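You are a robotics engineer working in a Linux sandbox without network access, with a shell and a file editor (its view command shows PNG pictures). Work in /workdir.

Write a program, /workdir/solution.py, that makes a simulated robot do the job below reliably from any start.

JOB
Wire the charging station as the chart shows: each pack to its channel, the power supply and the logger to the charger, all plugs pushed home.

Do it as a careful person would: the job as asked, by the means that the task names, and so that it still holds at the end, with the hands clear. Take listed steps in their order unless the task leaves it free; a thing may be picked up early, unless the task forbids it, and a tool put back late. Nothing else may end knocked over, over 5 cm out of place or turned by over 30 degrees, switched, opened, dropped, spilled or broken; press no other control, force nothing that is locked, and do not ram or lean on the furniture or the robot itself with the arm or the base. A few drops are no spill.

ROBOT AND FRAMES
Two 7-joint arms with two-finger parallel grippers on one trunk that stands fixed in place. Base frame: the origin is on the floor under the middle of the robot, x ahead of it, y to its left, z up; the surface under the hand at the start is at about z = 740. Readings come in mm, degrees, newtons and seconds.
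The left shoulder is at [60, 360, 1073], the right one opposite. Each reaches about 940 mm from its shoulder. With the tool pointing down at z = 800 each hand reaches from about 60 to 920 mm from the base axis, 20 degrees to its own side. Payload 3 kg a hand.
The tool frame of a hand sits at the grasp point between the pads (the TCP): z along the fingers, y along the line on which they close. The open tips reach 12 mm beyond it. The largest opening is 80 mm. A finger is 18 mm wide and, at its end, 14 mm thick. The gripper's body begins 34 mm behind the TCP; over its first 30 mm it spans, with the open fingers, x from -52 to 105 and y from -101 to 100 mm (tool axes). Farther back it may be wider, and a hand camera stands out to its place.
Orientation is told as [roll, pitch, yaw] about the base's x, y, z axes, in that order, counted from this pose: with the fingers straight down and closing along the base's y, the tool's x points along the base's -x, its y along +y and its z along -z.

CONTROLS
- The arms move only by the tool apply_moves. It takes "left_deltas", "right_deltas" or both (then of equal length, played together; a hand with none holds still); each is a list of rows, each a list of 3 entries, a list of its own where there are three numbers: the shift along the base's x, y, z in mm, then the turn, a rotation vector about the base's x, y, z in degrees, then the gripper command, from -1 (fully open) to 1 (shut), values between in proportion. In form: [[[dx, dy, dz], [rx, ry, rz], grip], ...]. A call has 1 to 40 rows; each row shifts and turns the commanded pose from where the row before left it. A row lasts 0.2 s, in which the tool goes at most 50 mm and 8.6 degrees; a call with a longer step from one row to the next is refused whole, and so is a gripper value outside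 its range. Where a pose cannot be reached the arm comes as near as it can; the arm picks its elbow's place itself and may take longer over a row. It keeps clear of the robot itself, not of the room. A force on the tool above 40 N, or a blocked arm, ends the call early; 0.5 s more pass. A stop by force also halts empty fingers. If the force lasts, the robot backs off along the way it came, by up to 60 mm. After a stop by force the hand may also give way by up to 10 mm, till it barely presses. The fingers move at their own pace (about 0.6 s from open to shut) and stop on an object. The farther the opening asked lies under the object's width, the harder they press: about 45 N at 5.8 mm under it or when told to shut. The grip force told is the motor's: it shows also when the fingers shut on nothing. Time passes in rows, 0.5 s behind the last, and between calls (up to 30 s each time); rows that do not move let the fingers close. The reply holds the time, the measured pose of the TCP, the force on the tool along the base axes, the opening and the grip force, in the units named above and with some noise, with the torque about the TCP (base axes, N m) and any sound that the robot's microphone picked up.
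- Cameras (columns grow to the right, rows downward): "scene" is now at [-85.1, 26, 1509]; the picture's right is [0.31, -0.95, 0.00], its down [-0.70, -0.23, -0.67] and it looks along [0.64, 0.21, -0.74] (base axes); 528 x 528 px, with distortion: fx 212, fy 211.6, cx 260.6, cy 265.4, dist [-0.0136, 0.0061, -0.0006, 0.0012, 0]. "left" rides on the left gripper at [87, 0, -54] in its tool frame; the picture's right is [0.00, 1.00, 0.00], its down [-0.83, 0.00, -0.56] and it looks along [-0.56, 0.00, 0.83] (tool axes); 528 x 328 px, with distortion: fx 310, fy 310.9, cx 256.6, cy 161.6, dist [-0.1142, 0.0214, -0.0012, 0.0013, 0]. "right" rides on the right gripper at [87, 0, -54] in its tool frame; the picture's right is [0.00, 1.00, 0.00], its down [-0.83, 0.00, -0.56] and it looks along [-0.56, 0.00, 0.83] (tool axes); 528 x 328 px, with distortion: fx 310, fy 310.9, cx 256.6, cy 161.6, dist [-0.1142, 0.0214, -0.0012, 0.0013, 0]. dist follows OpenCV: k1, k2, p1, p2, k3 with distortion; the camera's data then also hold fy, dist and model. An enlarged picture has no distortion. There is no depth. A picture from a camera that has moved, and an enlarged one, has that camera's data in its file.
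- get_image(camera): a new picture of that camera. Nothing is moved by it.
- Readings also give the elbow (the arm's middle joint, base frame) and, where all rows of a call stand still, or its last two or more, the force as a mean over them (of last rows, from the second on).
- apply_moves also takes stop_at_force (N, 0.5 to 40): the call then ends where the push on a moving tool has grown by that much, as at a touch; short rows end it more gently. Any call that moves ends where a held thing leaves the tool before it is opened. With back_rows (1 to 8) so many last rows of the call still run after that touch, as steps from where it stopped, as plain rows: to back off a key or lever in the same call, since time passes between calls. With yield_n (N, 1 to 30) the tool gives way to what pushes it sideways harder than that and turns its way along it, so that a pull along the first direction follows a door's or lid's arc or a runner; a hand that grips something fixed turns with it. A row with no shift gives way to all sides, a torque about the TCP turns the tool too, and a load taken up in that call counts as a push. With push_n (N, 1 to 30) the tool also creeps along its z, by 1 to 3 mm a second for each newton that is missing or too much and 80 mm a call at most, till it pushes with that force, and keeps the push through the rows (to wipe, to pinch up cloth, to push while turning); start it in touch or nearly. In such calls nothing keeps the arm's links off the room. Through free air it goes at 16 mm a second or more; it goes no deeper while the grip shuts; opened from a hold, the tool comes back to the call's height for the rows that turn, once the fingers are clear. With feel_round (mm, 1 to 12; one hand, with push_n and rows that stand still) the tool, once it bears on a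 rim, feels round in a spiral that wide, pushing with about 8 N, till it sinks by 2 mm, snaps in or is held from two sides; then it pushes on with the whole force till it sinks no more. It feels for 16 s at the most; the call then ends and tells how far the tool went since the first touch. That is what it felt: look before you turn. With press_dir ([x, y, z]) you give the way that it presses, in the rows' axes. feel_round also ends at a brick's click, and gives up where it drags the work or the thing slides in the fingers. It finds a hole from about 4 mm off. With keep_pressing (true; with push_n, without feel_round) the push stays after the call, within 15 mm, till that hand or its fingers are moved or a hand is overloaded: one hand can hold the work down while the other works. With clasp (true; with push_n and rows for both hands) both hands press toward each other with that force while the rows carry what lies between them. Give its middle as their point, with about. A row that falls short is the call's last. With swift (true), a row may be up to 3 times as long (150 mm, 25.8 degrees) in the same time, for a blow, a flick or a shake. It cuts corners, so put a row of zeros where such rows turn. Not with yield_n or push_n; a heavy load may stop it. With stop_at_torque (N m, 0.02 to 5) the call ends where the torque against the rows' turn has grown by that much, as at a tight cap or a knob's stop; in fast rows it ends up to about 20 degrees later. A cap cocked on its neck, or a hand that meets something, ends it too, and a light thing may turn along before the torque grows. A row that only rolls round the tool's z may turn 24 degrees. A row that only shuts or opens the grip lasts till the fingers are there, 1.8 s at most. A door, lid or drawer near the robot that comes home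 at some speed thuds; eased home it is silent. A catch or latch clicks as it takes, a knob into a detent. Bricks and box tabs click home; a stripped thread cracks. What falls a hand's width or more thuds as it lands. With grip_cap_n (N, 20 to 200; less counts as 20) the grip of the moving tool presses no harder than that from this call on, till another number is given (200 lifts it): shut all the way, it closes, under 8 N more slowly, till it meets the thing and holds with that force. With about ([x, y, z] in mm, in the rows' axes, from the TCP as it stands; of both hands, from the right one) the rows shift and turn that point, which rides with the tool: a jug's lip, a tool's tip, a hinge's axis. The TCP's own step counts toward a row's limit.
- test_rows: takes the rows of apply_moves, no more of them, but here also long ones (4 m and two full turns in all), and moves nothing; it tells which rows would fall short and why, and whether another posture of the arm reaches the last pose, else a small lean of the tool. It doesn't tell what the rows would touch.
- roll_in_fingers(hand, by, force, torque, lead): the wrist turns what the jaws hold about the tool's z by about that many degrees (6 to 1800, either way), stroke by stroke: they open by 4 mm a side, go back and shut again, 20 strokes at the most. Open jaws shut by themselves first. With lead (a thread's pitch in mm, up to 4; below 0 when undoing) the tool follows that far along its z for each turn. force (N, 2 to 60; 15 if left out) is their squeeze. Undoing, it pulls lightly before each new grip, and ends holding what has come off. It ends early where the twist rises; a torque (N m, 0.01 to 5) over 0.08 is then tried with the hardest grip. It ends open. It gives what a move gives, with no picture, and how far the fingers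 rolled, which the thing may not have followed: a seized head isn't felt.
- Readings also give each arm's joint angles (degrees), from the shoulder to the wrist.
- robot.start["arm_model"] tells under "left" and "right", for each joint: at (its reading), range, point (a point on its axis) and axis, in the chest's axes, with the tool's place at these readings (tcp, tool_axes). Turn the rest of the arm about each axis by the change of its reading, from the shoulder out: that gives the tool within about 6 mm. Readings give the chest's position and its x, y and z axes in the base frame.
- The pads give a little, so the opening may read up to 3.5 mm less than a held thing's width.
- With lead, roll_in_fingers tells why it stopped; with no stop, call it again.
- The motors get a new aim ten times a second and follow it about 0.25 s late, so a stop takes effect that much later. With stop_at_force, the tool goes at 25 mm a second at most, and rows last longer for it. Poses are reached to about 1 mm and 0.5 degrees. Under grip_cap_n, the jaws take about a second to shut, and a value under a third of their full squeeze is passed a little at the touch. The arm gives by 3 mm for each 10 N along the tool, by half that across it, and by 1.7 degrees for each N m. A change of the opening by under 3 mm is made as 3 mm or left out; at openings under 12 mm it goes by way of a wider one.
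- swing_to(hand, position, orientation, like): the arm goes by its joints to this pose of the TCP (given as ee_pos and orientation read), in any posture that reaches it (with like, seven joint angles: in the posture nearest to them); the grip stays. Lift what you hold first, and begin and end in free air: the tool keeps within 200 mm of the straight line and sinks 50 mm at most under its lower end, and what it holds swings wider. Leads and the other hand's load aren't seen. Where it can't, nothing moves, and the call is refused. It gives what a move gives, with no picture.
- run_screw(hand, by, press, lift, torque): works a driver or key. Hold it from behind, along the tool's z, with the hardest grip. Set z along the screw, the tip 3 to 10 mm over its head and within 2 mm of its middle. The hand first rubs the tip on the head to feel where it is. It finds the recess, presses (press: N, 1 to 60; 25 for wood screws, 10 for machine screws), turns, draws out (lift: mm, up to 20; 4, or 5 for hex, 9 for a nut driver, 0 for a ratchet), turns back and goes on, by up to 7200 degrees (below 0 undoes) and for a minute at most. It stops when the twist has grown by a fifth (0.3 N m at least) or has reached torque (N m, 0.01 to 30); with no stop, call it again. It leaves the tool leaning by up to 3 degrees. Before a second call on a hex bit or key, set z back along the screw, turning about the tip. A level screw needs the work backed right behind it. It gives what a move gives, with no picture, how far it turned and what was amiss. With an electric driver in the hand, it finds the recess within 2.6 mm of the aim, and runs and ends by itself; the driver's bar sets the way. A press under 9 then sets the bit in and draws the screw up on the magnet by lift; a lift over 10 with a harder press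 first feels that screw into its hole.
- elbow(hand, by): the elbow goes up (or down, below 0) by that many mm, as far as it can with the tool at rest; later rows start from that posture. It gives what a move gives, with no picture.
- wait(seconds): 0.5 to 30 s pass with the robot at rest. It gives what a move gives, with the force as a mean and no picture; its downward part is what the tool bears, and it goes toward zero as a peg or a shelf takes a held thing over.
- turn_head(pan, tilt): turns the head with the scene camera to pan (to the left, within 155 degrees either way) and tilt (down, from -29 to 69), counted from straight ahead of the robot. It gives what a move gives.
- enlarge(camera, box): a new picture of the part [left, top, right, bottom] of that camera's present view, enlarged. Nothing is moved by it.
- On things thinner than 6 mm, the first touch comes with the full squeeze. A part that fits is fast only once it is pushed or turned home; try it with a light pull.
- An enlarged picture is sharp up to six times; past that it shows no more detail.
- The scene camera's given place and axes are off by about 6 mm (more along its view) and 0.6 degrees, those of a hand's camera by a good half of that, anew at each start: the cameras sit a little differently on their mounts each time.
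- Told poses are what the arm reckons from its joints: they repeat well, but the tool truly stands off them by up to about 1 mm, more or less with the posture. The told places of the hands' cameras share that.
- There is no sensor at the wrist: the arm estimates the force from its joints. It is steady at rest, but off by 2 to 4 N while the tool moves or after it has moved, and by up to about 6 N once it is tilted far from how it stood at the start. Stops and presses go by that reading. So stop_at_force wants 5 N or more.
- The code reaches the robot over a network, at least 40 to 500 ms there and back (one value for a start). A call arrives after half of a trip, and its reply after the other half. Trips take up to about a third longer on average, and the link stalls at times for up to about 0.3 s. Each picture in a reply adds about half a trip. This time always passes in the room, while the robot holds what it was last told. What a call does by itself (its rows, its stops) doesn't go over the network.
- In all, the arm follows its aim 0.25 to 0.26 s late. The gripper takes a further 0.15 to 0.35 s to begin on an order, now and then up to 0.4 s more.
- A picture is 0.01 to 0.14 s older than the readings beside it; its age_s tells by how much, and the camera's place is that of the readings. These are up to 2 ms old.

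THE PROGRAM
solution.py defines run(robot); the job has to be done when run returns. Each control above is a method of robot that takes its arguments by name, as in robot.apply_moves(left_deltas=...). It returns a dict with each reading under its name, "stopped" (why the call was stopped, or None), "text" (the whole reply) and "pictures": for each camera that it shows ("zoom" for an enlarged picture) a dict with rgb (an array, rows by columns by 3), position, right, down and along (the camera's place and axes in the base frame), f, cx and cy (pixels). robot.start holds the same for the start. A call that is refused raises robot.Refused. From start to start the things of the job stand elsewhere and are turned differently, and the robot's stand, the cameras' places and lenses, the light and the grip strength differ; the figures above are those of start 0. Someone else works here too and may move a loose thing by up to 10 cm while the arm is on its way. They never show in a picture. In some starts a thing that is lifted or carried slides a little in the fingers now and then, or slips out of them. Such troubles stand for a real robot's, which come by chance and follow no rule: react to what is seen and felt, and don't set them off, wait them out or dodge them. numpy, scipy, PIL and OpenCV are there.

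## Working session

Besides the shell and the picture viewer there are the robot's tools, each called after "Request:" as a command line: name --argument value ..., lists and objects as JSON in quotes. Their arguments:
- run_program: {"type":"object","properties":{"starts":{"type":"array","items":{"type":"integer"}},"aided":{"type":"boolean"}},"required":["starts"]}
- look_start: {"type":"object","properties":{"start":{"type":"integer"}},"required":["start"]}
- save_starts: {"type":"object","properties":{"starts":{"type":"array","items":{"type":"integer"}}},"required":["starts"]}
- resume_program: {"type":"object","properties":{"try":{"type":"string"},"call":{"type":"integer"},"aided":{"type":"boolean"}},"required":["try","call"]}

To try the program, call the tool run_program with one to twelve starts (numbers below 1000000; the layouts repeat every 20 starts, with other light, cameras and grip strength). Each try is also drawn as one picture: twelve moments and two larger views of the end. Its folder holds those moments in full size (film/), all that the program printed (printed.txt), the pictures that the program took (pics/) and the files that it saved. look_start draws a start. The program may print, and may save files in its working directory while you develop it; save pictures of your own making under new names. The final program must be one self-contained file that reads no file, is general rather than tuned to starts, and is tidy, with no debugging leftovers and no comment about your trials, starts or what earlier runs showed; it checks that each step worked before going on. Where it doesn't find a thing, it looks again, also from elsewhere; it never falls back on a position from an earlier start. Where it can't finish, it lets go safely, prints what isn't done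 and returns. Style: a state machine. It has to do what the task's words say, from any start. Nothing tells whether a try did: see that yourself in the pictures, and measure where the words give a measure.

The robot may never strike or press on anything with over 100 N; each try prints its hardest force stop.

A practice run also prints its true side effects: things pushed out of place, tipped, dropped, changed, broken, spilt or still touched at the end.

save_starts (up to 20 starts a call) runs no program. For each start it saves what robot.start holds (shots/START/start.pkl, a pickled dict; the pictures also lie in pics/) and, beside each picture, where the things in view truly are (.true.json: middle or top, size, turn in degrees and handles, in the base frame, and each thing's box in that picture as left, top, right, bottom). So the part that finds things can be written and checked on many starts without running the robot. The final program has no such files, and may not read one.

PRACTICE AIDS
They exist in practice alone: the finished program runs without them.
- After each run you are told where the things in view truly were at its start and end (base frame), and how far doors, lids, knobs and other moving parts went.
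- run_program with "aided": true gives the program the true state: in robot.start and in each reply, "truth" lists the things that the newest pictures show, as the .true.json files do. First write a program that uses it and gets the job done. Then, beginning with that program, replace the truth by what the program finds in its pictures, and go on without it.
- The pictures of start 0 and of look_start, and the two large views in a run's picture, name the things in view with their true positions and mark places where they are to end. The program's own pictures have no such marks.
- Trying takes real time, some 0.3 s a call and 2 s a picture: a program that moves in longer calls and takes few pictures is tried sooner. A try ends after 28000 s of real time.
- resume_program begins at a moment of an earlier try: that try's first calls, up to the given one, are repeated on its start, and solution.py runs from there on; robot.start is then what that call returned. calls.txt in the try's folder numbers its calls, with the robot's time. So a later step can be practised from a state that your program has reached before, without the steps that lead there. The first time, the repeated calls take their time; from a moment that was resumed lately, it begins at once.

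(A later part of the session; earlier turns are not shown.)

Request:
run_program --starts '[129,147,126,118,104,105,108,111,112,113,114,116]'

```text
start 129: the program ran to its end; ended at 709 s after 354 calls; force stops 0; side effects: none; picture: runs/029_start129/film.png
truly, at the start (base frame, mm): black power lead middle [569.0, 155.0, 744.0]; black power plug middle [651.0, 134.0, 746.0], turned -69.0 degrees; black power plug middle [668.0, 89.0, 746.0], turned -70.0 degrees; red charging lead middle [528.0, 427.0, 743.0]; yellow charging plug middle [649.0, 410.0, 746.0], turned -110.0 degrees; yellow charging plug middle [633.0, 364.0, 746.0], turned -110.0 degrees; red charging lead middle [443.0, 212.0, 743.0]; yellow charging plug middle [564.0, 228.0, 746.0], turned -89.0 degrees; yellow charging plug middle [561.0, 179.0, 746.0], turned -93.0 degrees; red charging lead middle [534.0, 10.0, 743.0]; yellow charging plug middle [656.0, -4.0, 746.0], turned -108.0 degrees; yellow charging plug middle [641.0, -50.0, 746.0], turned -108.0 degrees; red charging lead middle [538.0, -143.0, 743.0]; yellow charging plug middle [652.0, -97.0, 746.0], turned -79.0 degrees; yellow charging plug middle [661.0, -144.0, 746.0], turned -79.0 degrees; white data lead middle [460.0, 111.0, 743.0]
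truly, at the end (base frame, mm): black power lead middle [592.0, 351.0, 757.0]; black power plug middle [692.0, 225.0, 772.0], turned -90.0 degrees; red charging lead middle [573.0, 243.0, 755.0]; yellow charging plug middle [691.0, 290.0, 772.0], turned -90.0 degrees; yellow charging plug middle [691.0, 185.0, 772.0], turned -90.0 degrees; red charging lead middle [582.0, 247.0, 756.0]; yellow charging plug middle [691.0, 145.0, 772.0], turned -90.0 degrees; red charging lead middle [574.0, 9.0, 754.0]; yellow charging plug middle [691.0, 65.0, 772.0], turned -90.0 degrees; yellow charging plug middle [691.0, -40.0, 772.0], turned -90.0 degrees; red charging lead middle [582.0, 3.0, 758.0]; yellow charging plug middle [691.0, 105.0, 772.0], turned -90.0 degrees; yellow charging plug middle [691.0, -100.0, 772.0], turned -90.0 degrees; white data lead middle [581.0, -73.0, 757.0]; white data plug middle [691.0, 25.0, 772.0], turned -90.0 degrees; white data plug middle [692.0, -170.0, 772.0], turned -90.0 degrees
All twelve plugs are home.

start 147: the program ran to its end; ended at 715 s after 385 calls; force stops 0; side effects: none; picture: runs/029_start147/film.png
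truly, at the start (base frame, mm): black power lead middle [503.0, 149.0, 743.0]; black power plug middle [623.0, 175.0, 746.0], turned -89.0 degrees; black power plug middle [624.0, 127.0, 746.0], turned -89.0 degrees; red charging lead middle [498.0, 364.0, 743.0]; yellow charging plug middle [615.0, 405.0, 746.0], turned -85.0 degrees; yellow charging plug middle [619.0, 355.0, 746.0], turned -84.0 degrees; red charging lead middle [560.0, 325.0, 744.0]; yellow charging plug middle [677.0, 285.0, 746.0], turned -121.0 degrees; yellow charging plug middle [652.0, 244.0, 746.0], turned -121.0 degrees; red charging lead middle [452.0, -19.0, 743.0]; yellow charging plug middle [575.0, -15.0, 746.0], turned -100.0 degrees; yellow charging plug middle [567.0, -62.0, 746.0], turned -100.0 degrees; red charging lead middle [516.0, -147.0, 743.0]; yellow charging plug middle [631.0, -102.0, 746.0], turned -80.0 degrees; yellow charging plug middle [639.0, -149.0, 746.0], turned -80.0 degrees; white data lead middle [567.0, 9.0, 743.0]
truly, at the end (base frame, mm): black power lead middle [589.0, 296.0, 760.0]; black power plug middle [692.0, 225.0, 772.0], turned -90.0 degrees; red charging lead middle [584.0, 257.0, 757.0]; yellow charging plug middle [691.0, 350.0, 772.0], turned -90.0 degrees; yellow charging plug middle [691.0, 145.0, 772.0], turned -90.0 degrees; red charging lead middle [604.0, 203.0, 761.0]; yellow charging plug middle [691.0, 290.0, 772.0], turned -90.0 degrees; yellow charging plug middle [691.0, 185.0, 772.0], turned -90.0 degrees; red charging lead middle [573.0, 10.0, 757.0]; yellow charging plug middle [691.0, 65.0, 772.0], turned -90.0 degrees; yellow charging plug middle [691.0, -40.0, 772.0], turned -90.0 degrees; red charging lead middle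 [582.0, 4.0, 755.0]; yellow charging plug middle [691.0, 105.0, 772.0], turned -90.0 degrees; yellow charging plug middle [691.0, -100.0, 772.0], turned -90.0 degrees; white data lead middle [586.0, -55.0, 756.0]; white data plug middle [692.0, 25.0, 772.0], turned -90.0 degrees
All twelve plugs are home.

start 126: the program ran to its end; ended at 731 s after 381 calls; force stops 0; side effects: none; picture: runs/029_start126/film.png
truly, at the start (base frame, mm): black power lead middle [504.0, 250.0, 749.0]; black power plug middle [620.0, 282.0, 746.0], turned -87.0 degrees; black power plug middle [622.0, 232.0, 746.0], turned -88.0 degrees; red charging lead middle [435.0, 344.0, 744.0]; yellow charging plug middle [531.0, 420.0, 746.0], turned -62.0 degrees; yellow charging plug middle [554.0, 377.0, 746.0], turned -65.0 degrees; red charging lead middle [439.0, 274.0, 743.0]; yellow charging plug middle [560.0, 281.0, 746.0], turned -97.0 degrees; yellow charging plug middle [558.0, 235.0, 746.0], turned -97.0 degrees; red charging lead middle [514.0, -69.0, 744.0]; yellow charging plug middle [612.0, 4.0, 746.0], turned -68.0 degrees; yellow charging plug middle [630.0, -40.0, 746.0], turned -68.0 degrees; red charging lead middle [414.0, -32.0, 743.0]; yellow charging plug middle [536.0, -41.0, 746.0], turned -106.0 degrees; yellow charging plug middle [524.0, -87.0, 746.0], turned -106.0 degrees; white data lead middle [439.0, 130.0, 743.0]
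truly, at the end (base frame, mm): black power lead middle [539.0, 303.0, 762.0]; black power plug middle [642.0, 420.0, 772.0], turned -90.0 degrees; black power plug middle [642.0, 225.0, 772.0], turned -90.0 degrees; red charging lead middle [532.0, 249.0, 756.0]; yellow charging plug middle [641.0, 350.0, 772.0], turned -90.0 degrees; yellow charging plug middle [641.0, 145.0, 772.0], turned -90.0 degrees; red charging lead middle [524.0, 245.0, 756.0]; yellow charging plug middle [641.0, 290.0, 772.0], turned -90.0 degrees; yellow charging plug middle [641.0, 185.0, 772.0], turned -90.0 degrees; red charging lead middle [525.0, 4.0, 756.0]; yellow charging plug middle [641.0, 65.0, 772.0], turned -90.0 degrees; yellow charging plug middle [641.0, -40.0, 772.0], turned -90.0 degrees; red charging lead middle [532.0, 5.0, 757.0]; yellow charging plug middle [641.0, 105.0, 772.0], turned -90.0 degrees; yellow charging plug middle [641.0, -100.0, 772.0], turned -90.0 degrees; white data lead middle [533.0, -69.0, 755.0]
All twelve plugs are home.

start 118: the program ran to its end; ended at 770 s after 414 calls; force stops 0; side effects: none; picture: runs/029_start118/film.png
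truly, at the start (base frame, mm): black power lead middle [513.0, 169.0, 744.0]; black power plug middle [627.0, 202.0, 747.0], turned 108.0 degrees; black power plug middle [633.0, 168.0, 746.0], turned 85.0 degrees; red charging lead middle [398.0, 379.0, 742.0]; yellow charging plug middle [521.0, 383.0, 746.0], turned -99.0 degrees; yellow charging plug middle [513.0, 336.0, 746.0], turned -99.0 degrees; red charging lead middle [524.0, 274.0, 743.0]; yellow charging plug middle [628.0, 339.0, 746.0], turned -69.0 degrees; yellow charging plug middle [645.0, 294.0, 746.0], turned -69.0 degrees; red charging lead middle [483.0, -94.0, 745.0]; yellow charging plug middle [566.0, -5.0, 746.0], turned -56.0 degrees; yellow charging plug middle [598.0, -45.0, 746.0], turned -59.0 degrees; red charging lead middle [511.0, -139.0, 744.0]; yellow charging plug middle [630.0, -170.0, 746.0], turned -117.0 degrees; yellow charging plug middle [609.0, -213.0, 746.0], turned -117.0 degrees; white data lead middle [540.0, 107.0, 744.0]
truly, at the end (base frame, mm): black power lead middle [594.0, 292.0, 759.0]; black power plug middle [692.0, 225.0, 772.0], turned 90.0 degrees; red charging lead middle [582.0, 255.0, 756.0]; yellow charging plug middle [691.0, 350.0, 772.0], turned -90.0 degrees; yellow charging plug middle [691.0, 145.0, 772.0], turned -90.0 degrees; red charging lead middle [576.0, 251.0, 754.0]; yellow charging plug middle [691.0, 290.0, 772.0], turned -90.0 degrees; yellow charging plug middle [691.0, 185.0, 772.0], turned -90.0 degrees; red charging lead middle [574.0, 11.0, 754.0]; yellow charging plug middle [691.0, 65.0, 772.0], turned -90.0 degrees; yellow charging plug middle [691.0, -40.0, 772.0], turned -90.0 degrees; red charging lead middle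 [582.0, 2.0, 758.0]; yellow charging plug middle [691.0, 105.0, 772.0], turned -90.0 degrees; yellow charging plug middle [691.0, -100.0, 772.0], turned -90.0 degrees; white data lead middle [582.0, -65.0, 755.0]; white data plug middle [692.0, 25.0, 772.0], turned -90.0 degrees
All twelve plugs are home.

start 104: the program ran to its end; ended at 700 s after 351 calls; force stops 0; side effects: none; picture: runs/029_start104/film.png
truly, at the start (base frame, mm): black power lead middle [481.0, 204.0, 743.0]; black power plug middle [597.0, 165.0, 746.0], turned -114.0 degrees; black power plug middle [575.0, 122.0, 746.0], turned -117.0 degrees; red charging lead middle [507.0, 438.0, 743.0]; yellow charging plug middle [630.0, 443.0, 746.0], turned -99.0 degrees; yellow charging plug middle [623.0, 396.0, 746.0], turned -99.0 degrees; red charging lead middle [548.0, 221.0, 744.0]; yellow charging plug middle [651.0, 288.0, 746.0], turned -69.0 degrees; yellow charging plug middle [668.0, 243.0, 746.0], turned -67.0 degrees; red charging lead middle [548.0, -15.0, 743.0]; yellow charging plug middle [670.0, -15.0, 746.0], turned -101.0 degrees; yellow charging plug middle [661.0, -62.0, 746.0], turned -101.0 degrees; red charging lead middle [445.0, -175.0, 743.0]; yellow charging plug middle [552.0, -115.0, 746.0], turned -72.0 degrees; yellow charging plug middle [567.0, -161.0, 746.0], turned -72.0 degrees; white data lead middle [517.0, 117.0, 743.0]
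truly, at the end (base frame, mm): black power lead middle [587.0, 305.0, 755.0]; black power plug middle [692.0, 225.0, 772.0], turned -90.0 degrees; red charging lead middle [577.0, 257.0, 754.0]; yellow charging plug middle [691.0, 290.0, 772.0], turned -90.0 degrees; yellow charging plug middle [691.0, 185.0, 772.0], turned -90.0 degrees; red charging lead middle [588.0, 258.0, 755.0]; yellow charging plug middle [691.0, 350.0, 772.0], turned -90.0 degrees; yellow charging plug middle [691.0, 145.0, 771.0], turned -90.0 degrees; red charging lead middle [586.0, -15.0, 756.0]; yellow charging plug middle [691.0, 105.0, 772.0], turned -90.0 degrees; yellow charging plug middle [691.0, -100.0, 772.0], turned -90.0 degrees; red charging lead middle [573.0, 14.0, 756.0]; yellow charging plug middle [691.0, 65.0, 772.0], turned -90.0 degrees; yellow charging plug middle [691.0, -40.0, 772.0], turned -90.0 degrees; white data lead middle [587.0, -65.0, 755.0]; white data plug middle [692.0, 25.0, 772.0], turned -90.0 degrees
All twelve plugs are home.

start 105: the program ran to its end; ended at 682 s after 359 calls; force stops 0; side effects: none; picture: runs/029_start105/film.png
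truly, at the start (base frame, mm): black power lead middle [366.0, 95.0, 743.0]; red charging lead middle [364.0, 317.0, 743.0]; yellow charging plug middle [458.0, 397.0, 746.0], turned -61.0 degrees; yellow charging plug middle [481.0, 355.0, 746.0], turned -61.0 degrees; red charging lead middle [458.0, 200.0, 743.0]; yellow charging plug middle [560.0, 268.0, 746.0], turned -67.0 degrees; yellow charging plug middle [578.0, 223.0, 746.0], turned -67.0 degrees; red charging lead middle [358.0, -22.0, 743.0]; yellow charging plug middle [481.0, -25.0, 746.0], turned -102.0 degrees; yellow charging plug middle [471.0, -72.0, 746.0], turned -102.0 degrees; red charging lead middle [455.0, -119.0, 743.0]; yellow charging plug middle [577.0, -133.0, 746.0], turned -107.0 degrees; yellow charging plug middle [562.0, -178.0, 746.0], turned -107.0 degrees; white data lead middle [449.0, 75.0, 743.0]; white data plug middle [579.0, 85.0, 746.0], turned -99.0 degrees; white data plug middle [557.0, 36.0, 746.0], turned -89.0 degrees
truly, at the end (base frame, mm): black power lead middle [480.0, 323.0, 756.0]; black power plug middle [592.0, 225.0, 772.0], turned -90.0 degrees; red charging lead middle [482.0, 246.0, 757.0]; yellow charging plug middle [591.0, 350.0, 772.0], turned -90.0 degrees; yellow charging plug middle [591.0, 145.0, 772.0], turned -90.0 degrees; red charging lead middle [474.0, 241.0, 754.0]; yellow charging plug middle [591.0, 290.0, 772.0], turned -90.0 degrees; yellow charging plug middle [591.0, 185.0, 772.0], turned -90.0 degrees; red charging lead middle [475.0, 3.0, 756.0]; yellow charging plug middle [591.0, 65.0, 772.0], turned -90.0 degrees; yellow charging plug middle [591.0, -40.0, 772.0], turned -90.0 degrees; red charging lead middle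 [482.0, 2.0, 759.0]; yellow charging plug middle [591.0, 105.0, 772.0], turned -90.0 degrees; yellow charging plug middle [591.0, -100.0, 772.0], turned -90.0 degrees; white data lead middle [487.0, -51.0, 756.0]; white data plug middle [592.0, 25.0, 772.0], turned -90.0 degrees
All twelve plugs are home.

start 108: the program ran to its end; ended at 693 s after 364 calls; force stops 0; side effects: none; picture: runs/029_start108/film.png
truly, at the start (base frame, mm): black power lead middle [422.0, 186.0, 743.0]; black power plug middle [540.0, 223.0, 746.0], turned -84.0 degrees; black power plug middle [545.0, 176.0, 746.0], turned -84.0 degrees; red charging lead middle [344.0, 403.0, 743.0]; yellow charging plug middle [464.0, 426.0, 746.0], turned -91.0 degrees; yellow charging plug middle [464.0, 378.0, 746.0], turned -91.0 degrees; red charging lead middle [379.0, 322.0, 743.0]; yellow charging plug middle [501.0, 333.0, 746.0], turned -96.0 degrees; yellow charging plug middle [496.0, 285.0, 746.0], turned -96.0 degrees; red charging lead middle [422.0, -81.0, 743.0]; yellow charging plug middle [522.0, -15.0, 746.0], turned -73.0 degrees; yellow charging plug middle [546.0, -59.0, 746.0], turned -69.0 degrees; red charging lead middle [401.0, -142.0, 744.0]; yellow charging plug middle [519.0, -131.0, 746.0], turned -96.0 degrees; yellow charging plug middle [522.0, -159.0, 746.0], turned -88.0 degrees; white data lead middle [354.0, 121.0, 743.0]
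truly, at the end (base frame, mm): black power lead middle [487.0, 312.0, 755.0]; red charging lead middle [473.0, 235.0, 756.0]; yellow charging plug middle [591.0, 185.0, 772.0], turned -90.0 degrees; red charging lead middle [485.0, 262.0, 756.0]; yellow charging plug middle [591.0, 350.0, 772.0], turned -90.0 degrees; yellow charging plug middle [591.0, 145.0, 772.0], turned -90.0 degrees; red charging lead middle [482.0, 2.0, 755.0]; yellow charging plug middle [591.0, 105.0, 772.0], turned -90.0 degrees; yellow charging plug middle [591.0, -100.0, 772.0], turned -90.0 degrees; red charging lead middle [473.0, 12.0, 756.0]; yellow charging plug middle [591.0, 65.0, 772.0], turned -90.0 degrees; yellow charging plug middle [591.0, -40.0, 772.0], turned -90.0 degrees; white data lead middle [481.0, -73.0, 757.0]; white data plug middle [591.0, 25.0, 772.0], turned -90.0 degrees; white data plug middle [592.0, -170.0, 772.0], turned -90.0 degrees; teal mailer left inner wall middle [419.0, -408.0, 741.0], turned to 0.0 degrees (shut 90.0, open 0.0)
truly, parts that move: teal mailer left inner wall turns from 90 (shut) to 0 (open) degrees: 0 at the start, 0 to 0 on the way, 0 at the end
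All twelve plugs are home.

start 111: the program ran to its end; ended at 778 s after 352 calls; force stops 1, the hardest at 40 N; side effects: none; picture: runs/029_start111/film.png
truly, at the start (base frame, mm): black power lead middle [528.0, 183.0, 743.0]; black power plug middle [651.0, 172.0, 746.0], turned -106.0 degrees; black power plug middle [637.0, 126.0, 746.0], turned -106.0 degrees; red charging lead middle [506.0, 436.0, 743.0]; yellow charging plug middle [628.0, 429.0, 746.0], turned -105.0 degrees; yellow charging plug middle [616.0, 382.0, 746.0], turned -105.0 degrees; red charging lead middle [592.0, 267.0, 743.0]; yellow charging plug middle [702.0, 321.0, 746.0], turned -75.0 degrees; yellow charging plug middle [714.0, 275.0, 746.0], turned -75.0 degrees; red charging lead middle [504.0, 54.0, 743.0]; yellow charging plug middle [622.0, 19.0, 746.0], turned -117.0 degrees; yellow charging plug middle [599.0, -24.0, 746.0], turned -118.0 degrees; red charging lead middle [542.0, -102.0, 743.0]; yellow charging plug middle [656.0, -148.0, 746.0], turned -123.0 degrees; yellow charging plug middle [629.0, -188.0, 746.0], turned -123.0 degrees; white data lead middle [608.0, 84.0, 743.0]
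truly, at the end (base frame, mm): black power lead middle [630.0, 322.0, 756.0]; black power plug middle [742.0, 420.0, 772.0], turned -90.0 degrees; black power plug middle [742.0, 225.0, 772.0], turned -90.0 degrees; red charging lead middle [632.0, 246.0, 758.0]; yellow charging plug middle [741.0, 350.0, 772.0], turned -90.0 degrees; yellow charging plug middle [741.0, 145.0, 772.0], turned -90.0 degrees; red charging lead middle [623.0, 237.0, 754.0]; yellow charging plug middle [741.0, 185.0, 772.0], turned -90.0 degrees; red charging lead middle [623.0, 11.0, 755.0]; yellow charging plug middle [741.0, 65.0, 773.0], turned -90.0 degrees; yellow charging plug middle [741.0, -40.0, 772.0], turned -90.0 degrees; red charging lead middle [635.0, -8.0, 759.0]; yellow charging plug middle [741.0, 105.0, 772.0], turned -90.0 degrees; yellow charging plug middle [741.0, -100.0, 772.0], turned -90.0 degrees; white data lead middle [635.0, -53.0, 757.0]; white data plug middle [741.0, 25.0, 772.0], turned -90.0 degrees
truly, parts that move: teal mailer left front ear turns from 90 (shut) to 0 (open) degrees: -0 at the start, -0 to -0 on the way, -0 at the end; teal mailer left inner wall turns from 90 (shut) to 0 (open) degrees: 0 at the start, 0 to 0 on the way, 0 at the end
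All twelve plugs are home.

start 112: the program ran to its end; ended at 763 s after 383 calls; force stops 0; side effects: none; picture: runs/029_start112/film.png
truly, at the start (base frame, mm): black power lead middle [608.0, 252.0, 743.0]; black power plug middle [731.0, 244.0, 746.0], turned -104.0 degrees; black power plug middle [719.0, 198.0, 746.0], turned -104.0 degrees; red charging lead middle [546.0, 472.0, 743.0]; yellow charging plug middle [662.0, 511.0, 746.0], turned -82.0 degrees; yellow charging plug middle [668.0, 464.0, 746.0], turned -82.0 degrees; red charging lead middle [489.0, 315.0, 743.0]; yellow charging plug middle [607.0, 348.0, 746.0], turned -86.0 degrees; yellow charging plug middle [611.0, 300.0, 746.0], turned -87.0 degrees; red charging lead middle [548.0, -66.0, 743.0]; yellow charging plug middle [640.0, 17.0, 746.0], turned -59.0 degrees; yellow charging plug middle [665.0, -26.0, 746.0], turned -60.0 degrees; red charging lead middle [599.0, 16.0, 743.0]; yellow charging plug middle [716.0, 53.0, 746.0], turned -84.0 degrees; yellow charging plug middle [722.0, 5.0, 746.0], turned -84.0 degrees; white data lead middle [504.0, 152.0, 743.0]
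truly, at the end (base frame, mm): black power lead middle [637.0, 354.0, 754.0]; black power plug middle [742.0, 470.0, 772.0], turned -90.0 degrees; black power plug middle [742.0, 275.0, 772.0], turned -90.0 degrees; red charging lead middle [623.0, 286.0, 757.0]; yellow charging plug middle [741.0, 340.0, 772.0], turned -90.0 degrees; yellow charging plug middle [741.0, 235.0, 772.0], turned -90.0 degrees; red charging lead middle [634.0, 310.0, 756.0]; yellow charging plug middle [741.0, 400.0, 772.0], turned -90.0 degrees; yellow charging plug middle [741.0, 195.0, 772.0], turned -90.0 degrees; red charging lead middle [632.0, 53.0, 757.0]; yellow charging plug middle [741.0, 155.0, 772.0], turned -90.0 degrees; yellow charging plug middle [741.0, -50.0, 772.0], turned -90.0 degrees; red charging lead middle [624.0, 58.0, 753.0]; yellow charging plug middle [741.0, 115.0, 772.0], turned -90.0 degrees; yellow charging plug middle [741.0, 10.0, 771.0], turned -90.0 degrees; white data lead middle [631.0, -24.0, 757.0]
All twelve plugs are home.

start 113: the program ran to its end; ended at 870 s after 432 calls; force stops 0; side effects: none; picture: runs/029_start113/film.png
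truly, at the start (base frame, mm): black power lead middle [458.0, 194.0, 743.0]; black power plug middle [578.0, 226.0, 746.0], turned -86.0 degrees; black power plug middle [581.0, 178.0, 746.0], turned -86.0 degrees; red charging lead middle [405.0, 368.0, 743.0]; yellow charging plug middle [526.0, 394.0, 746.0], turned -89.0 degrees; yellow charging plug middle [526.0, 346.0, 746.0], turned -89.0 degrees; red charging lead middle [468.0, 310.0, 743.0]; yellow charging plug middle [587.0, 337.0, 746.0], turned -89.0 degrees; yellow charging plug middle [589.0, 289.0, 746.0], turned -89.0 degrees; red charging lead middle [413.0, -12.0, 743.0]; yellow charging plug middle [536.0, -24.0, 746.0], turned -107.0 degrees; yellow charging plug middle [522.0, -70.0, 746.0], turned -107.0 degrees; red charging lead middle [471.0, -135.0, 743.0]; yellow charging plug middle [588.0, -98.0, 746.0], turned -84.0 degrees; yellow charging plug middle [593.0, -146.0, 746.0], turned -84.0 degrees; white data lead middle [494.0, 14.0, 743.0]
truly, at the end (base frame, mm): black power lead middle [539.0, 319.0, 757.0]; black power plug middle [642.0, 225.0, 772.0], turned -90.0 degrees; red charging lead middle [534.0, 260.0, 757.0]; yellow charging plug middle [641.0, 350.0, 772.0], turned -90.0 degrees; yellow charging plug middle [641.0, 145.0, 772.0], turned -90.0 degrees; red charging lead middle [524.0, 239.0, 753.0]; yellow charging plug middle [641.0, 290.0, 772.0], turned -90.0 degrees; yellow charging plug middle [641.0, 185.0, 772.0], turned -90.0 degrees; red charging lead middle [523.0, 15.0, 759.0]; yellow charging plug middle [641.0, 65.0, 772.0], turned -90.0 degrees; yellow charging plug middle [641.0, -40.0, 772.0], turned -90.0 degrees; red charging lead middle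 [533.0, -1.0, 756.0]; yellow charging plug middle [641.0, 105.0, 772.0], turned -90.0 degrees; yellow charging plug middle [641.0, -100.0, 772.0], turned -90.0 degrees; white data lead middle [560.0, -61.0, 755.0]; white data plug middle [642.0, -170.0, 772.0], turned -90.0 degrees
All twelve plugs are home.

start 114: the program ran to its end; ended at 885 s after 396 calls; force stops 0; side effects: none; picture: runs/029_start114/film.png
truly, at the start (base frame, mm): black power lead middle [477.0, 322.0, 743.0]; black power plug middle [600.0, 319.0, 746.0], turned -103.0 degrees; black power plug middle [590.0, 272.0, 746.0], turned -103.0 degrees; red charging lead middle [493.0, 601.0, 743.0]; yellow charging plug middle [612.0, 570.0, 746.0], turned -116.0 degrees; yellow charging plug middle [591.0, 527.0, 746.0], turned -116.0 degrees; red charging lead middle [491.0, 440.0, 743.0]; yellow charging plug middle [612.0, 456.0, 746.0], turned -94.0 degrees; yellow charging plug middle [609.0, 408.0, 746.0], turned -94.0 degrees; red charging lead middle [476.0, 75.0, 744.0]; yellow charging plug middle [597.0, 76.0, 746.0], turned -103.0 degrees; yellow charging plug middle [591.0, 28.0, 746.0], turned -103.0 degrees; red charging lead middle [382.0, -72.0, 743.0]; yellow charging plug middle [497.0, -29.0, 746.0], turned -81.0 degrees; yellow charging plug middle [505.0, -77.0, 746.0], turned -81.0 degrees; white data lead middle [442.0, 101.0, 743.0]
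truly, at the end (base frame, mm): black power lead middle [535.0, 403.0, 756.0]; black power plug middle [642.0, 325.0, 772.0], turned -90.0 degrees; red charging lead middle [523.0, 337.0, 758.0]; yellow charging plug middle [641.0, 390.0, 772.0], turned -90.0 degrees; yellow charging plug middle [641.0, 285.0, 772.0], turned -90.0 degrees; red charging lead middle [535.0, 360.0, 756.0]; yellow charging plug middle [641.0, 450.0, 772.0], turned -90.0 degrees; yellow charging plug middle [641.0, 245.0, 772.0], turned -90.0 degrees; red charging lead middle [572.0, 111.0, 759.0]; yellow charging plug middle [641.0, 205.0, 773.0], turned -90.0 degrees; yellow charging plug middle [641.0, 0.0, 772.0], turned -90.0 degrees; red charging lead middle [523.0, 112.0, 756.0]; yellow charging plug middle [641.0, 165.0, 772.0], turned -90.0 degrees; yellow charging plug middle [641.0, 60.0, 772.0], turned -90.0 degrees; white data lead middle [531.0, 27.0, 755.0]; white data plug middle [641.0, 125.0, 772.0], turned -90.0 degrees
All twelve plugs are home.

start 116: the program ran to its end; ended at 758 s after 386 calls; force stops 0; side effects: none; picture: runs/029_start116/film.png
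truly, at the start (base frame, mm): black power lead middle [519.0, 167.0, 743.0]; black power plug middle [643.0, 170.0, 746.0], turned -100.0 degrees; black power plug middle [635.0, 122.0, 746.0], turned -100.0 degrees; red charging lead middle [575.0, 482.0, 743.0]; yellow charging plug middle [698.0, 480.0, 746.0], turned -102.0 degrees; yellow charging plug middle [688.0, 433.0, 746.0], turned -102.0 degrees; red charging lead middle [610.0, 262.0, 743.0]; yellow charging plug middle [728.0, 298.0, 746.0], turned -84.0 degrees; yellow charging plug middle [733.0, 250.0, 746.0], turned -84.0 degrees; red charging lead middle [614.0, -109.0, 746.0]; yellow charging plug middle [706.0, -29.0, 746.0], turned -63.0 degrees; yellow charging plug middle [728.0, -72.0, 746.0], turned -63.0 degrees; red charging lead middle [512.0, -86.0, 743.0]; yellow charging plug middle [635.0, -83.0, 746.0], turned -100.0 degrees; yellow charging plug middle [627.0, -130.0, 746.0], turned -100.0 degrees; white data lead middle [611.0, 84.0, 743.0]
truly, at the end (base frame, mm): black power lead middle [631.0, 319.0, 755.0]; black power plug middle [742.0, 225.0, 772.0], turned -90.0 degrees; red charging lead middle [632.0, 247.0, 758.0]; yellow charging plug middle [741.0, 350.0, 772.0], turned -90.0 degrees; yellow charging plug middle [741.0, 145.0, 772.0], turned -90.0 degrees; red charging lead middle [624.0, 236.0, 754.0]; yellow charging plug middle [741.0, 290.0, 772.0], turned -90.0 degrees; yellow charging plug middle [741.0, 185.0, 772.0], turned -90.0 degrees; red charging lead middle [627.0, -1.0, 759.0]; yellow charging plug middle [741.0, 65.0, 772.0], turned -90.0 degrees; yellow charging plug middle [741.0, -40.0, 772.0], turned -90.0 degrees; red charging lead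 middle [632.0, 2.0, 759.0]; yellow charging plug middle [741.0, 105.0, 772.0], turned -90.0 degrees; yellow charging plug middle [741.0, -100.0, 772.0], turned -90.0 degrees; white data lead middle [632.0, -83.0, 755.0]; white data plug middle [742.0, 25.0, 772.0], turned -90.0 degrees
All twelve plugs are home.
```

```bash
cd /workdir && cp solution.py old/sol_029.py && cp -r src old/src_v7 && cat src/a_geometry.py src/b_station.py
```

```text
"""Wire the charging station as its chart shows.

All planning is done in the station's frame: the origin lies on the table under
the middle of the row of sockets, x runs into the sockets, y to the left, z up.
Lengths are in mm, angles in degrees.
"""
import copy
import enum
import functools
import itertools

import cv2
import numpy as np
from scipy import ndimage
from scipy.optimize import least_squares
from scipy.spatial.transform import Rotation

# --------------------------------------------------------------------------
# Shapes of the equipment
# --------------------------------------------------------------------------
TABLE_Z = 740.0
SOCKET_Z = 32.0
SOCKET_Y = np.array([295, 225, 165, 100, 60, 20, -20, -60, -100, -165, -225, -295.0])
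SOCKET_KIND = ['black', 'yellow', 'yellow', 'black', 'yellow', 'yellow',
               'yellow', 'yellow', 'white', 'yellow', 'yellow', 'white']
SOCKET_NAMES = ['the power supply', 'the outer left pack', 'the inner left pack', 'DC IN', 'channel 1', 'channel 2',
                'channel 3', 'channel 4', 'LOG', 'the inner right pack', 'the outer right pack', 'the logger']
SUPPLY, DC_IN, LOG, LOGGER = 0, 3, 8, 11
PACKS = (1, 2, 9, 10)
CHANNELS = (4, 5, 6, 7)
PACK_HUES = {'orange': 22, 'green': 125, 'blue': 215, 'purple': 272}
HOLE = {'yellow': (15.0, 7.9), 'white': (13.4, 5.7), 'black': (6.6, 6.6)}
# Blocks of the station: front x, middle y, half width, top z.
STATION_BLOCKS = ([(-6, 0, 331, 8), (0, 0, 124, 76)]
                  + [(0, SOCKET_Y[k], 22, 55) for k in PACKS]
                  + [(0, SOCKET_Y[k], 27, 64) for k in (SUPPLY, LOGGER)])
TABLE_FRONT, TABLE_LEFT = -335.0, 398.0
# Along a plug from its middle: rear of the body, shoulder, tip; then its width.
PLUG_SIZE = {'yellow': (-17.0, 9.0, 17.0, 17.0), 'white': (-17.5, 8.5, 17.5, 17.0), 'black': (-18.0, 8.0, 18.0, 12.0)}
LEAST_OUTLINE = {'yellow': 25, 'white': 15, 'black': 5}
PLUG_HEIGHT, RELIEF = 12.0, 7.0
CORD_COLOUR = {'yellow': 'red', 'white': 'white', 'black': 'black'}
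CORD_RADIUS, CORD_LENGTH = 2.0, 403.0
CHART_CORNERS = ((180, 330, 100), (180, -330, 330))

# A hand's frame sits at its grasp point: x ahead, y along the closing line, z up the fingers.
PAD_CORNER = (-9.0, 9.1, -9.45)
FINGER_TIP, FINGER = 12.0, 14.0    # reach beyond the grasp point, thickness
SHOULDER = {'left': np.array([60, 360, 1073.0]), 'right': np.array([60, -360, 1073.0])}
PARKING = {'left': (460, 570, 1030), 'right': (440, -420, 1030)}
LOW_ELBOW = 1370.0  # in the base frame: an elbow that sags further brings the joints near their limits
HEAD_MOUNT_SPREAD, HAND_MOUNT_SPREAD = (6, 0.6), (3, 0.35)    # how far a camera sits off its told place and axes
TILT = 15.0
CARRY_Z, HOVER_Z = 62.0, 76.0
SLACK_X = -55.0    # along this line the cords of seated plugs stay slack, even if they are caught
CLEAR_Z = 200.0    # a cord that clings to a finger has slipped off at this height
SWEEP_Z = 13.3     # fingertips at this height pass over a plug that lies flat
MOST_TRIES = 40    # on one loose plug
PATIENCE = 4       # tries on a loose plug before a seated one is taken out to make room
MOST_PRESSES = 3   # tries on a seated plug


# --------------------------------------------------------------------------
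# Geometry
# --------------------------------------------------------------------------
def turn(yaw=0.0, pitch=0.0, roll=0.0):
    """Rotation by roll about x, then pitch about y, then yaw about z."""
    a, b, c = np.radians([yaw, pitch, roll])
    ca, sa, cb, sb, cc, sc = np.cos(a), np.sin(a), np.cos(b), np.sin(b), np.cos(c), np.sin(c)
    return np.array([[ca * cb, ca * sb * sc - sa * cc, ca * sb * cc + sa * sc],
                     [sa * cb, sa * sb * sc + ca * cc, sa * sb * cc - ca * sc],
                     [-sb, cb * sc, cb * cc]])


def wrap(angle):
    return (angle + 180) % 360 - 180


def norm(v):
    return np.linalg.norm(v, axis=-1)


def grid(*axes):
    return np.array(list(itertools.product(*axes)), float)


def ramp(x, zero, one):
    return np.clip((x - zero) / (one - zero), 0, 1)


def crossings(first, second):
    """For each step of one path: 1 or -1 where it crosses another path, by the side that it comes from."""
    def cross(u, v):
        return u[..., 0] * v[..., 1] - u[..., 1] * v[..., 0]

    a, b = np.diff(first, axis=0)[:, None], np.diff(second, axis=0)
    offset, area = second[:-1] - first[:-1, None], cross(a, b) + 1e-12
    s, t = cross(offset, b) / area, cross(offset, a) / area
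    return (np.sign(area) * ((s >= 0) & (s < 1) & (t >= 0) & (t < 1))).sum(1)


class Pose:
    """Place and axes of one frame in another."""

    def __init__(self, pos, axes):
        self.pos, self.axes = np.array(pos, float), axes

    def __call__(self, points):
        return np.asarray(points, float) @ self.axes.T + self.pos

    def __matmul__(self, other):
        return Pose(self(other.pos), self.axes @ other.axes)

    def inverse(self):
        return Pose(-self.pos @ self.axes, self.axes.T)

    def shifted(self, shift):
        return Pose(self.pos + shift, self.axes)

    @property
    def yaw(self):
        return np.degrees(np.arctan2(self.axes[1, 0], self.axes[0, 0]))

    @property
    def pitch(self):
        return -np.degrees(np.arcsin(np.clip(self.axes[2, 0], -1, 1)))


BASE = Pose([0, 0, 0], np.eye(3))


def small_pose(x):
    return Pose(x[:3], Rotation.from_rotvec(np.radians(x[3:6])).as_matrix())


def level_pose(x):
    return Pose(x[:3], turn(x[3]))


def socket_place(k):
    return np.array([0.0, SOCKET_Y[k], SOCKET_Z])


def seated_pose(k):
    return Pose(socket_place(k) - [PLUG_SIZE[SOCKET_KIND[k]][1], 0, 0], np.eye(3))


def sample(image, uv):
    """Values of an image at pixel places; 0 outside it."""
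    uv = np.asarray(uv)
    return ndimage.map_coordinates(image, [uv[..., 1], uv[..., 0]], order=1, cval=0.0)


class View:
    """A picture with the pose and lens of its camera."""

    def __init__(self, picture):
        self.rgb = picture['rgb']
        u, _, vt = np.linalg.svd(np.array([picture[k] for k in ('right', 'down', 'along')], float).T)
        self.camera = Pose(picture['position'], u @ vt)
        self.f = np.array([picture['f'], picture.get('fy', picture['f'])], float)
        self.centre = np.array([picture['cx'], picture['cy']], float)
        self.dist = picture.get('dist', [0.0] * 5)

    def seen_from(self, frame, mount=None):
        """The same view told in another frame, with a correction of the camera's mount."""
        view = copy.copy(self)
        view.camera = frame.inverse() @ (self.camera @ mount if mount else self.camera)
        return view

    def project(self, points):
        c = (np.asarray(points, float) - self.camera.pos) @ self.camera.axes
        depth = np.maximum(c[..., 2], 1e-3)
        x, y = np.clip(c[..., 0] / depth, -3, 3), np.clip(c[..., 1] / depth, -3, 3)
        k1, k2, p1, p2, k3 = self.dist
        r = x * x + y * y
        gain = 1 + r * (k1 + r * (k2 + r * k3))
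        return self.centre + self.f * np.stack([x * gain + 2 * p1 * x * y + p2 * (r + 2 * x * x),
                                                y * gain + p1 * (r + 2 * y * y) + 2 * p2 * x * y], -1)

    def margin(self, points):
        """Pixels from the picture's border, below 0 outside it."""
        uv = self.project(points)
        return np.minimum(uv, np.array(self.rgb.shape[1::-1]) - 1 - uv).min(-1)

    def colours(self, points):
        uv = self.project(points).astype(np.float32)
        return cv2.remap(self.rgb, uv[..., 0], uv[..., 1], cv2.INTER_CUBIC).astype(np.float32)

    def box(self, points):
        uv = self.project(points)
        size = self.rgb.shape[1::-1]
        return [int(x) for x in (*np.clip(uv.min(0), 0, size), *np.clip(uv.max(0) + 1, 0, size))]

    def box_round(self, point, radius):
        half = radius * self.f[0] / ((point - self.camera.pos) @ self.camera.axes[:, 2])
        uv, size = self.project(point), self.rgb.shape[1::-1]
        return [int(x) for x in (*np.clip(uv - half, 0, size), *np.clip(uv + half, 0, size))]


def plane_points(origin, across, down, across_range, down_range, step):
    a, b = np.meshgrid(np.arange(*across_range, step), np.arange(*down_range, step))
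    return np.asarray(origin, float) + a[..., None] * np.array(across) + b[..., None] * np.array(down)


def sub_pixel(profile, i):
    a, b, c = profile[i - 1:i + 2]
    return i + 0.5 * (a - c) / min(a - 2 * b + c, -1e-9)


# --------------------------------------------------------------------------
# Seeing the station and its chart
# --------------------------------------------------------------------------
def pack_colours(rgb):
    """How much each pixel has of each pack colour."""
    hsv = cv2.cvtColor((np.asarray(rgb, np.float32) + 4) / 259, cv2.COLOR_RGB2HSV)
    strong = ramp(hsv[..., 1], 0.3, 0.55)
    return [strong * ramp(abs(wrap(hsv[..., 0] - hue)), *((19, 11) if name == 'orange' else (36, 22)))
            for name, hue in PACK_HUES.items()]


def pack_scores(view, places):
    """Match of each pack's front with each colour, for station places (x, y, yaw)."""
    face = grid([0], [-16, 0, 16], [-14, 13])
    spots = np.vstack([face, grid([0], [-15, 15], [0]), grid([0], [-4, 0, 4], [0]), grid([-8], [-14, 0, 14], [-31])])
    weights = np.r_[[1 / 8] * 8, [-0.4 / 3] * 6]
    local = spots + np.array([socket_place(k) for k in PACKS])[:, None]
    cos, sin = (f(np.radians(places[:, 2]))[:, None, None] for f in (np.cos, np.sin))
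    uv = view.project(np.stack([places[:, 0, None, None] + cos * local[..., 0] - sin * local[..., 1],
                                places[:, 1, None, None] + sin * local[..., 0] + cos * local[..., 1],
                                TABLE_Z + local[..., 2] + 0 * cos], -1))
    return np.stack([sample(colour, uv) @ weights for colour in pack_colours(view.rgb)], -1)


def search_station(view, places, steps):
    """Best of the given station places, refined; with the score of each pack and colour."""
    for step in (*steps, None):
        scores = np.concatenate([pack_scores(view, part) for part in np.array_split(places, len(places) // 8000 + 1)])
        total = np.max([scores[:, range(4), order].sum(1) for order in itertools.permutations(range(4))], 0)
        best = total.argmax()
        if step is None:
            x, y, yaw = places[best]
            return level_pose([x, y, TABLE_Z, yaw]), scores[best]
        places = places[best] + grid(*[np.arange(-4, 5)] * 3) * step


def find_socket(view, k, reach):
    """Pixel place of a socket's middle, sought within reach of where it should be."""
    width, height = HOLE[SOCKET_KIND[k]]
    place = socket_place(k)
    blur = max(0.35, 0.9 * norm(place - view.camera.pos) / view.f[0])
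    step = blur / 2.5
    half = np.array([width, height]) / 2 + 0.3 + 3 * blur
    n = (half / step).astype(int)
    a, b = np.meshgrid(*(np.arange(-m, m + 1) * step for m in n))
    outside = np.hypot(a, b) - width / 2 if width == height else np.maximum(abs(a) - width / 2, abs(b) - height / 2)
    rim, hole = (np.exp(-((outside - at) / blur) ** 2) for at in (blur - 0.05, -blur - 0.35))
    points = plane_points(place, [0, 1, 0], [0, 0, 1], *((-h - reach, h + reach) for h in half), step)
    if view.margin(points[::len(points) - 1, ::points.shape[1] - 1]).min() < 0:
        return None
    match = cv2.matchTemplate(np.log(view.colours(points).max(2) + 8) + np.log(view.colours(points).min(2) + 8),
                              (rim / rim.sum() - hole / hole.sum()).astype(np.float32), cv2.TM_CCORR)
    j, i = np.unravel_index(match.argmax(), match.shape)
    if match[j, i] < 0.7 or not (0 < i < match.shape[1] - 1 and 0 < j < match.shape[0] - 1):
        return None
    return view.project(points[n[1], n[0]] + step * np.array([0, sub_pixel(match[j], i), sub_pixel(match[:, i], j)]))


def find_pad(view, side, opening):
    """The rear outer corner of a finger's pad: its point in the hand's frame and its pixel, or None."""
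    corner = np.array([PAD_CORNER[0], side * (opening / 2 + PAD_CORNER[1]), PAD_CORNER[2]])
    points = plane_points(corner, [0, side, 0], [0, 0, -1], (-20, 17), (-23, 19), 0.1)
    grey = cv2.GaussianBlur(np.maximum(view.colours(points), 0).max(2), (0, 0), 2)
    pattern = np.zeros((100, 70), np.float32)
    pattern[:80, :50], pattern[:80, 50:], pattern[80:, :50] = -1 / 4000, 0.5 / 1600, 0.5 / 1000
    match = cv2.matchTemplate(np.log(grey + 5), pattern, cv2.TM_CCORR)
    j, i = np.add(np.unravel_index(match.argmax(), match.shape), (80, 50))
    edges = (np.diff(grey[j - 80:j - 20, i - 15:i + 15].mean(0)), np.diff(grey[j - 15:j + 15, i - 50:i - 10].mean(1)))
    if match.max() < 0.7 or any(edge.argmax() in (0, len(edge) - 1) for edge in edges):
        return None
    across, down = (0.1 * (sub_pixel(edge, edge.argmax()) - 14.5) for edge in edges)
    return corner, view.project(points[j, i] + [0, side * across, -down])


def agreeing_pads(pads):
    """The most sightings of pad corners whose pixels are spaced as the corners are; None under four different ones."""
    for count in range(len(pads), 3, -1):
        for chosen in itertools.combinations(pads, count):
            y, uv = np.array([point[1] for _, _, point, _ in chosen]), np.array([uv for *_, uv in chosen])
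            if (np.diff(np.sort(y)) > 5).sum() >= 3:
                slope, offset = np.polyfit(y, uv, 1)
                if abs(uv - offset - np.outer(y, slope)).max() < 1.5:
                    return chosen
    return None


def fit_station(views, frame, spread, pads=()):
    """Fit the station's frame and the camera's mount to the sockets (and finger pads) in view.

    spread: how far the mount may be off (mm, degrees). pads: (view, hand pose, point, pixel).
    Returns the frame, the mount and the sightings (view, socket, pixel) that agree with them.
    """
    def misses(x, sightings):
        station, mount = level_pose(x[6:]), small_pose(x)
        marks = [(view.seen_from(station, mount), socket_place(k), uv) for view, k, uv in sightings]
        marks += [(view.seen_from(hand, mount), point, uv) for view, hand, point, uv in pads]
        return np.array([(view.project(point) - uv) * norm(point - view.camera.pos) / view.f
                         for view, point, uv in marks]).reshape(-1, 2)

    def residuals(x, sightings):
        return np.r_[misses(x, sightings).ravel() / noise, x[:3] / spread[0], x[3:6] / spread[1], (x[8] - TABLE_Z) / 3]

    noise = 0.07 * spread[0]
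    x = least_squares(residuals, np.r_[np.zeros(6), frame.pos, frame.yaw], args=([],)).x
    for reach in (8, 3):
        sightings = [(view, k, find_socket(view.seen_from(level_pose(x[6:]), small_pose(x)), k, reach))
                     for view in views for k in range(len(SOCKET_Y))]
        sightings = [s for s in sightings if s[2] is not None]
        x = least_squares(residuals, x, loss='soft_l1', args=(sightings,)).x
        x = least_squares(residuals, x, loss='cauchy', args=(sightings,)).x
    agree = [s for s, miss in zip(sightings, norm(misses(x, sightings))) if miss < 5 * noise]
    return level_pose(x[6:]), small_pose(x), agree


def read_packs(views):
    """The colour of each pack, or None unless all four are clear and different."""
    fronts = np.array([socket_place(k) + grid([0], range(-12, 13, 4), (-16, -12, 10, 14)) for k in PACKS])
    shares = np.max([np.mean(pack_colours(view.colours(fronts)), -1) for view in views], 0)
    colours = [list(PACK_HUES)[n] for n in shares.argmax(0)]
    return colours if shares.max(0).min() > 0.5 and len(set(colours)) == len(PACKS) else None


def read_chart(view):
    """Pack colours in the order of the channels that their drawn wires run to, or None."""
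    (x, left, low), (_, right, high) = CHART_CORNERS
    rgb = view.colours(plane_points([x, left, high], [0, -1, 0], [0, 0, -1], (0, left - right), (0, high - low), 1.0))
    rgb = np.maximum(rgb, 0)
    paper = np.median(rgb[rgb.min(2) > np.percentile(rgb.min(2), 75)], 0)
    rgb = np.minimum(rgb / paper, 1.3) * 190
    legs = {}
    for name, colour in zip(PACK_HUES, pack_colours(rgb)):
        mask = ((colour > 0.2) & (rgb.max(2) - rgb.min(2) > 35)).astype(np.uint8)
        parts, count = ndimage.label(cv2.dilate(mask, np.ones((7, 11), np.uint8)))
        if count == 0:
            return None
        drawing = (parts == 1 + np.argmax(ndimage.sum(mask, parts, range(1, count + 1)))) & (mask > 0)
        heights = drawing.sum(0)
        columns = np.nonzero(heights > 14)[0]
        if len(columns) < 10:
            return None
        far = columns[abs(columns - np.median(columns)) > 35]
        if len(far) == 0 or np.ptp(far) > 14:
            return None
        legs[name] = np.median(far)
    gaps = np.diff(sorted(legs.values()))
    return sorted(legs, key=legs.get) if gaps.min() > 0.6 * gaps.max() else None
```

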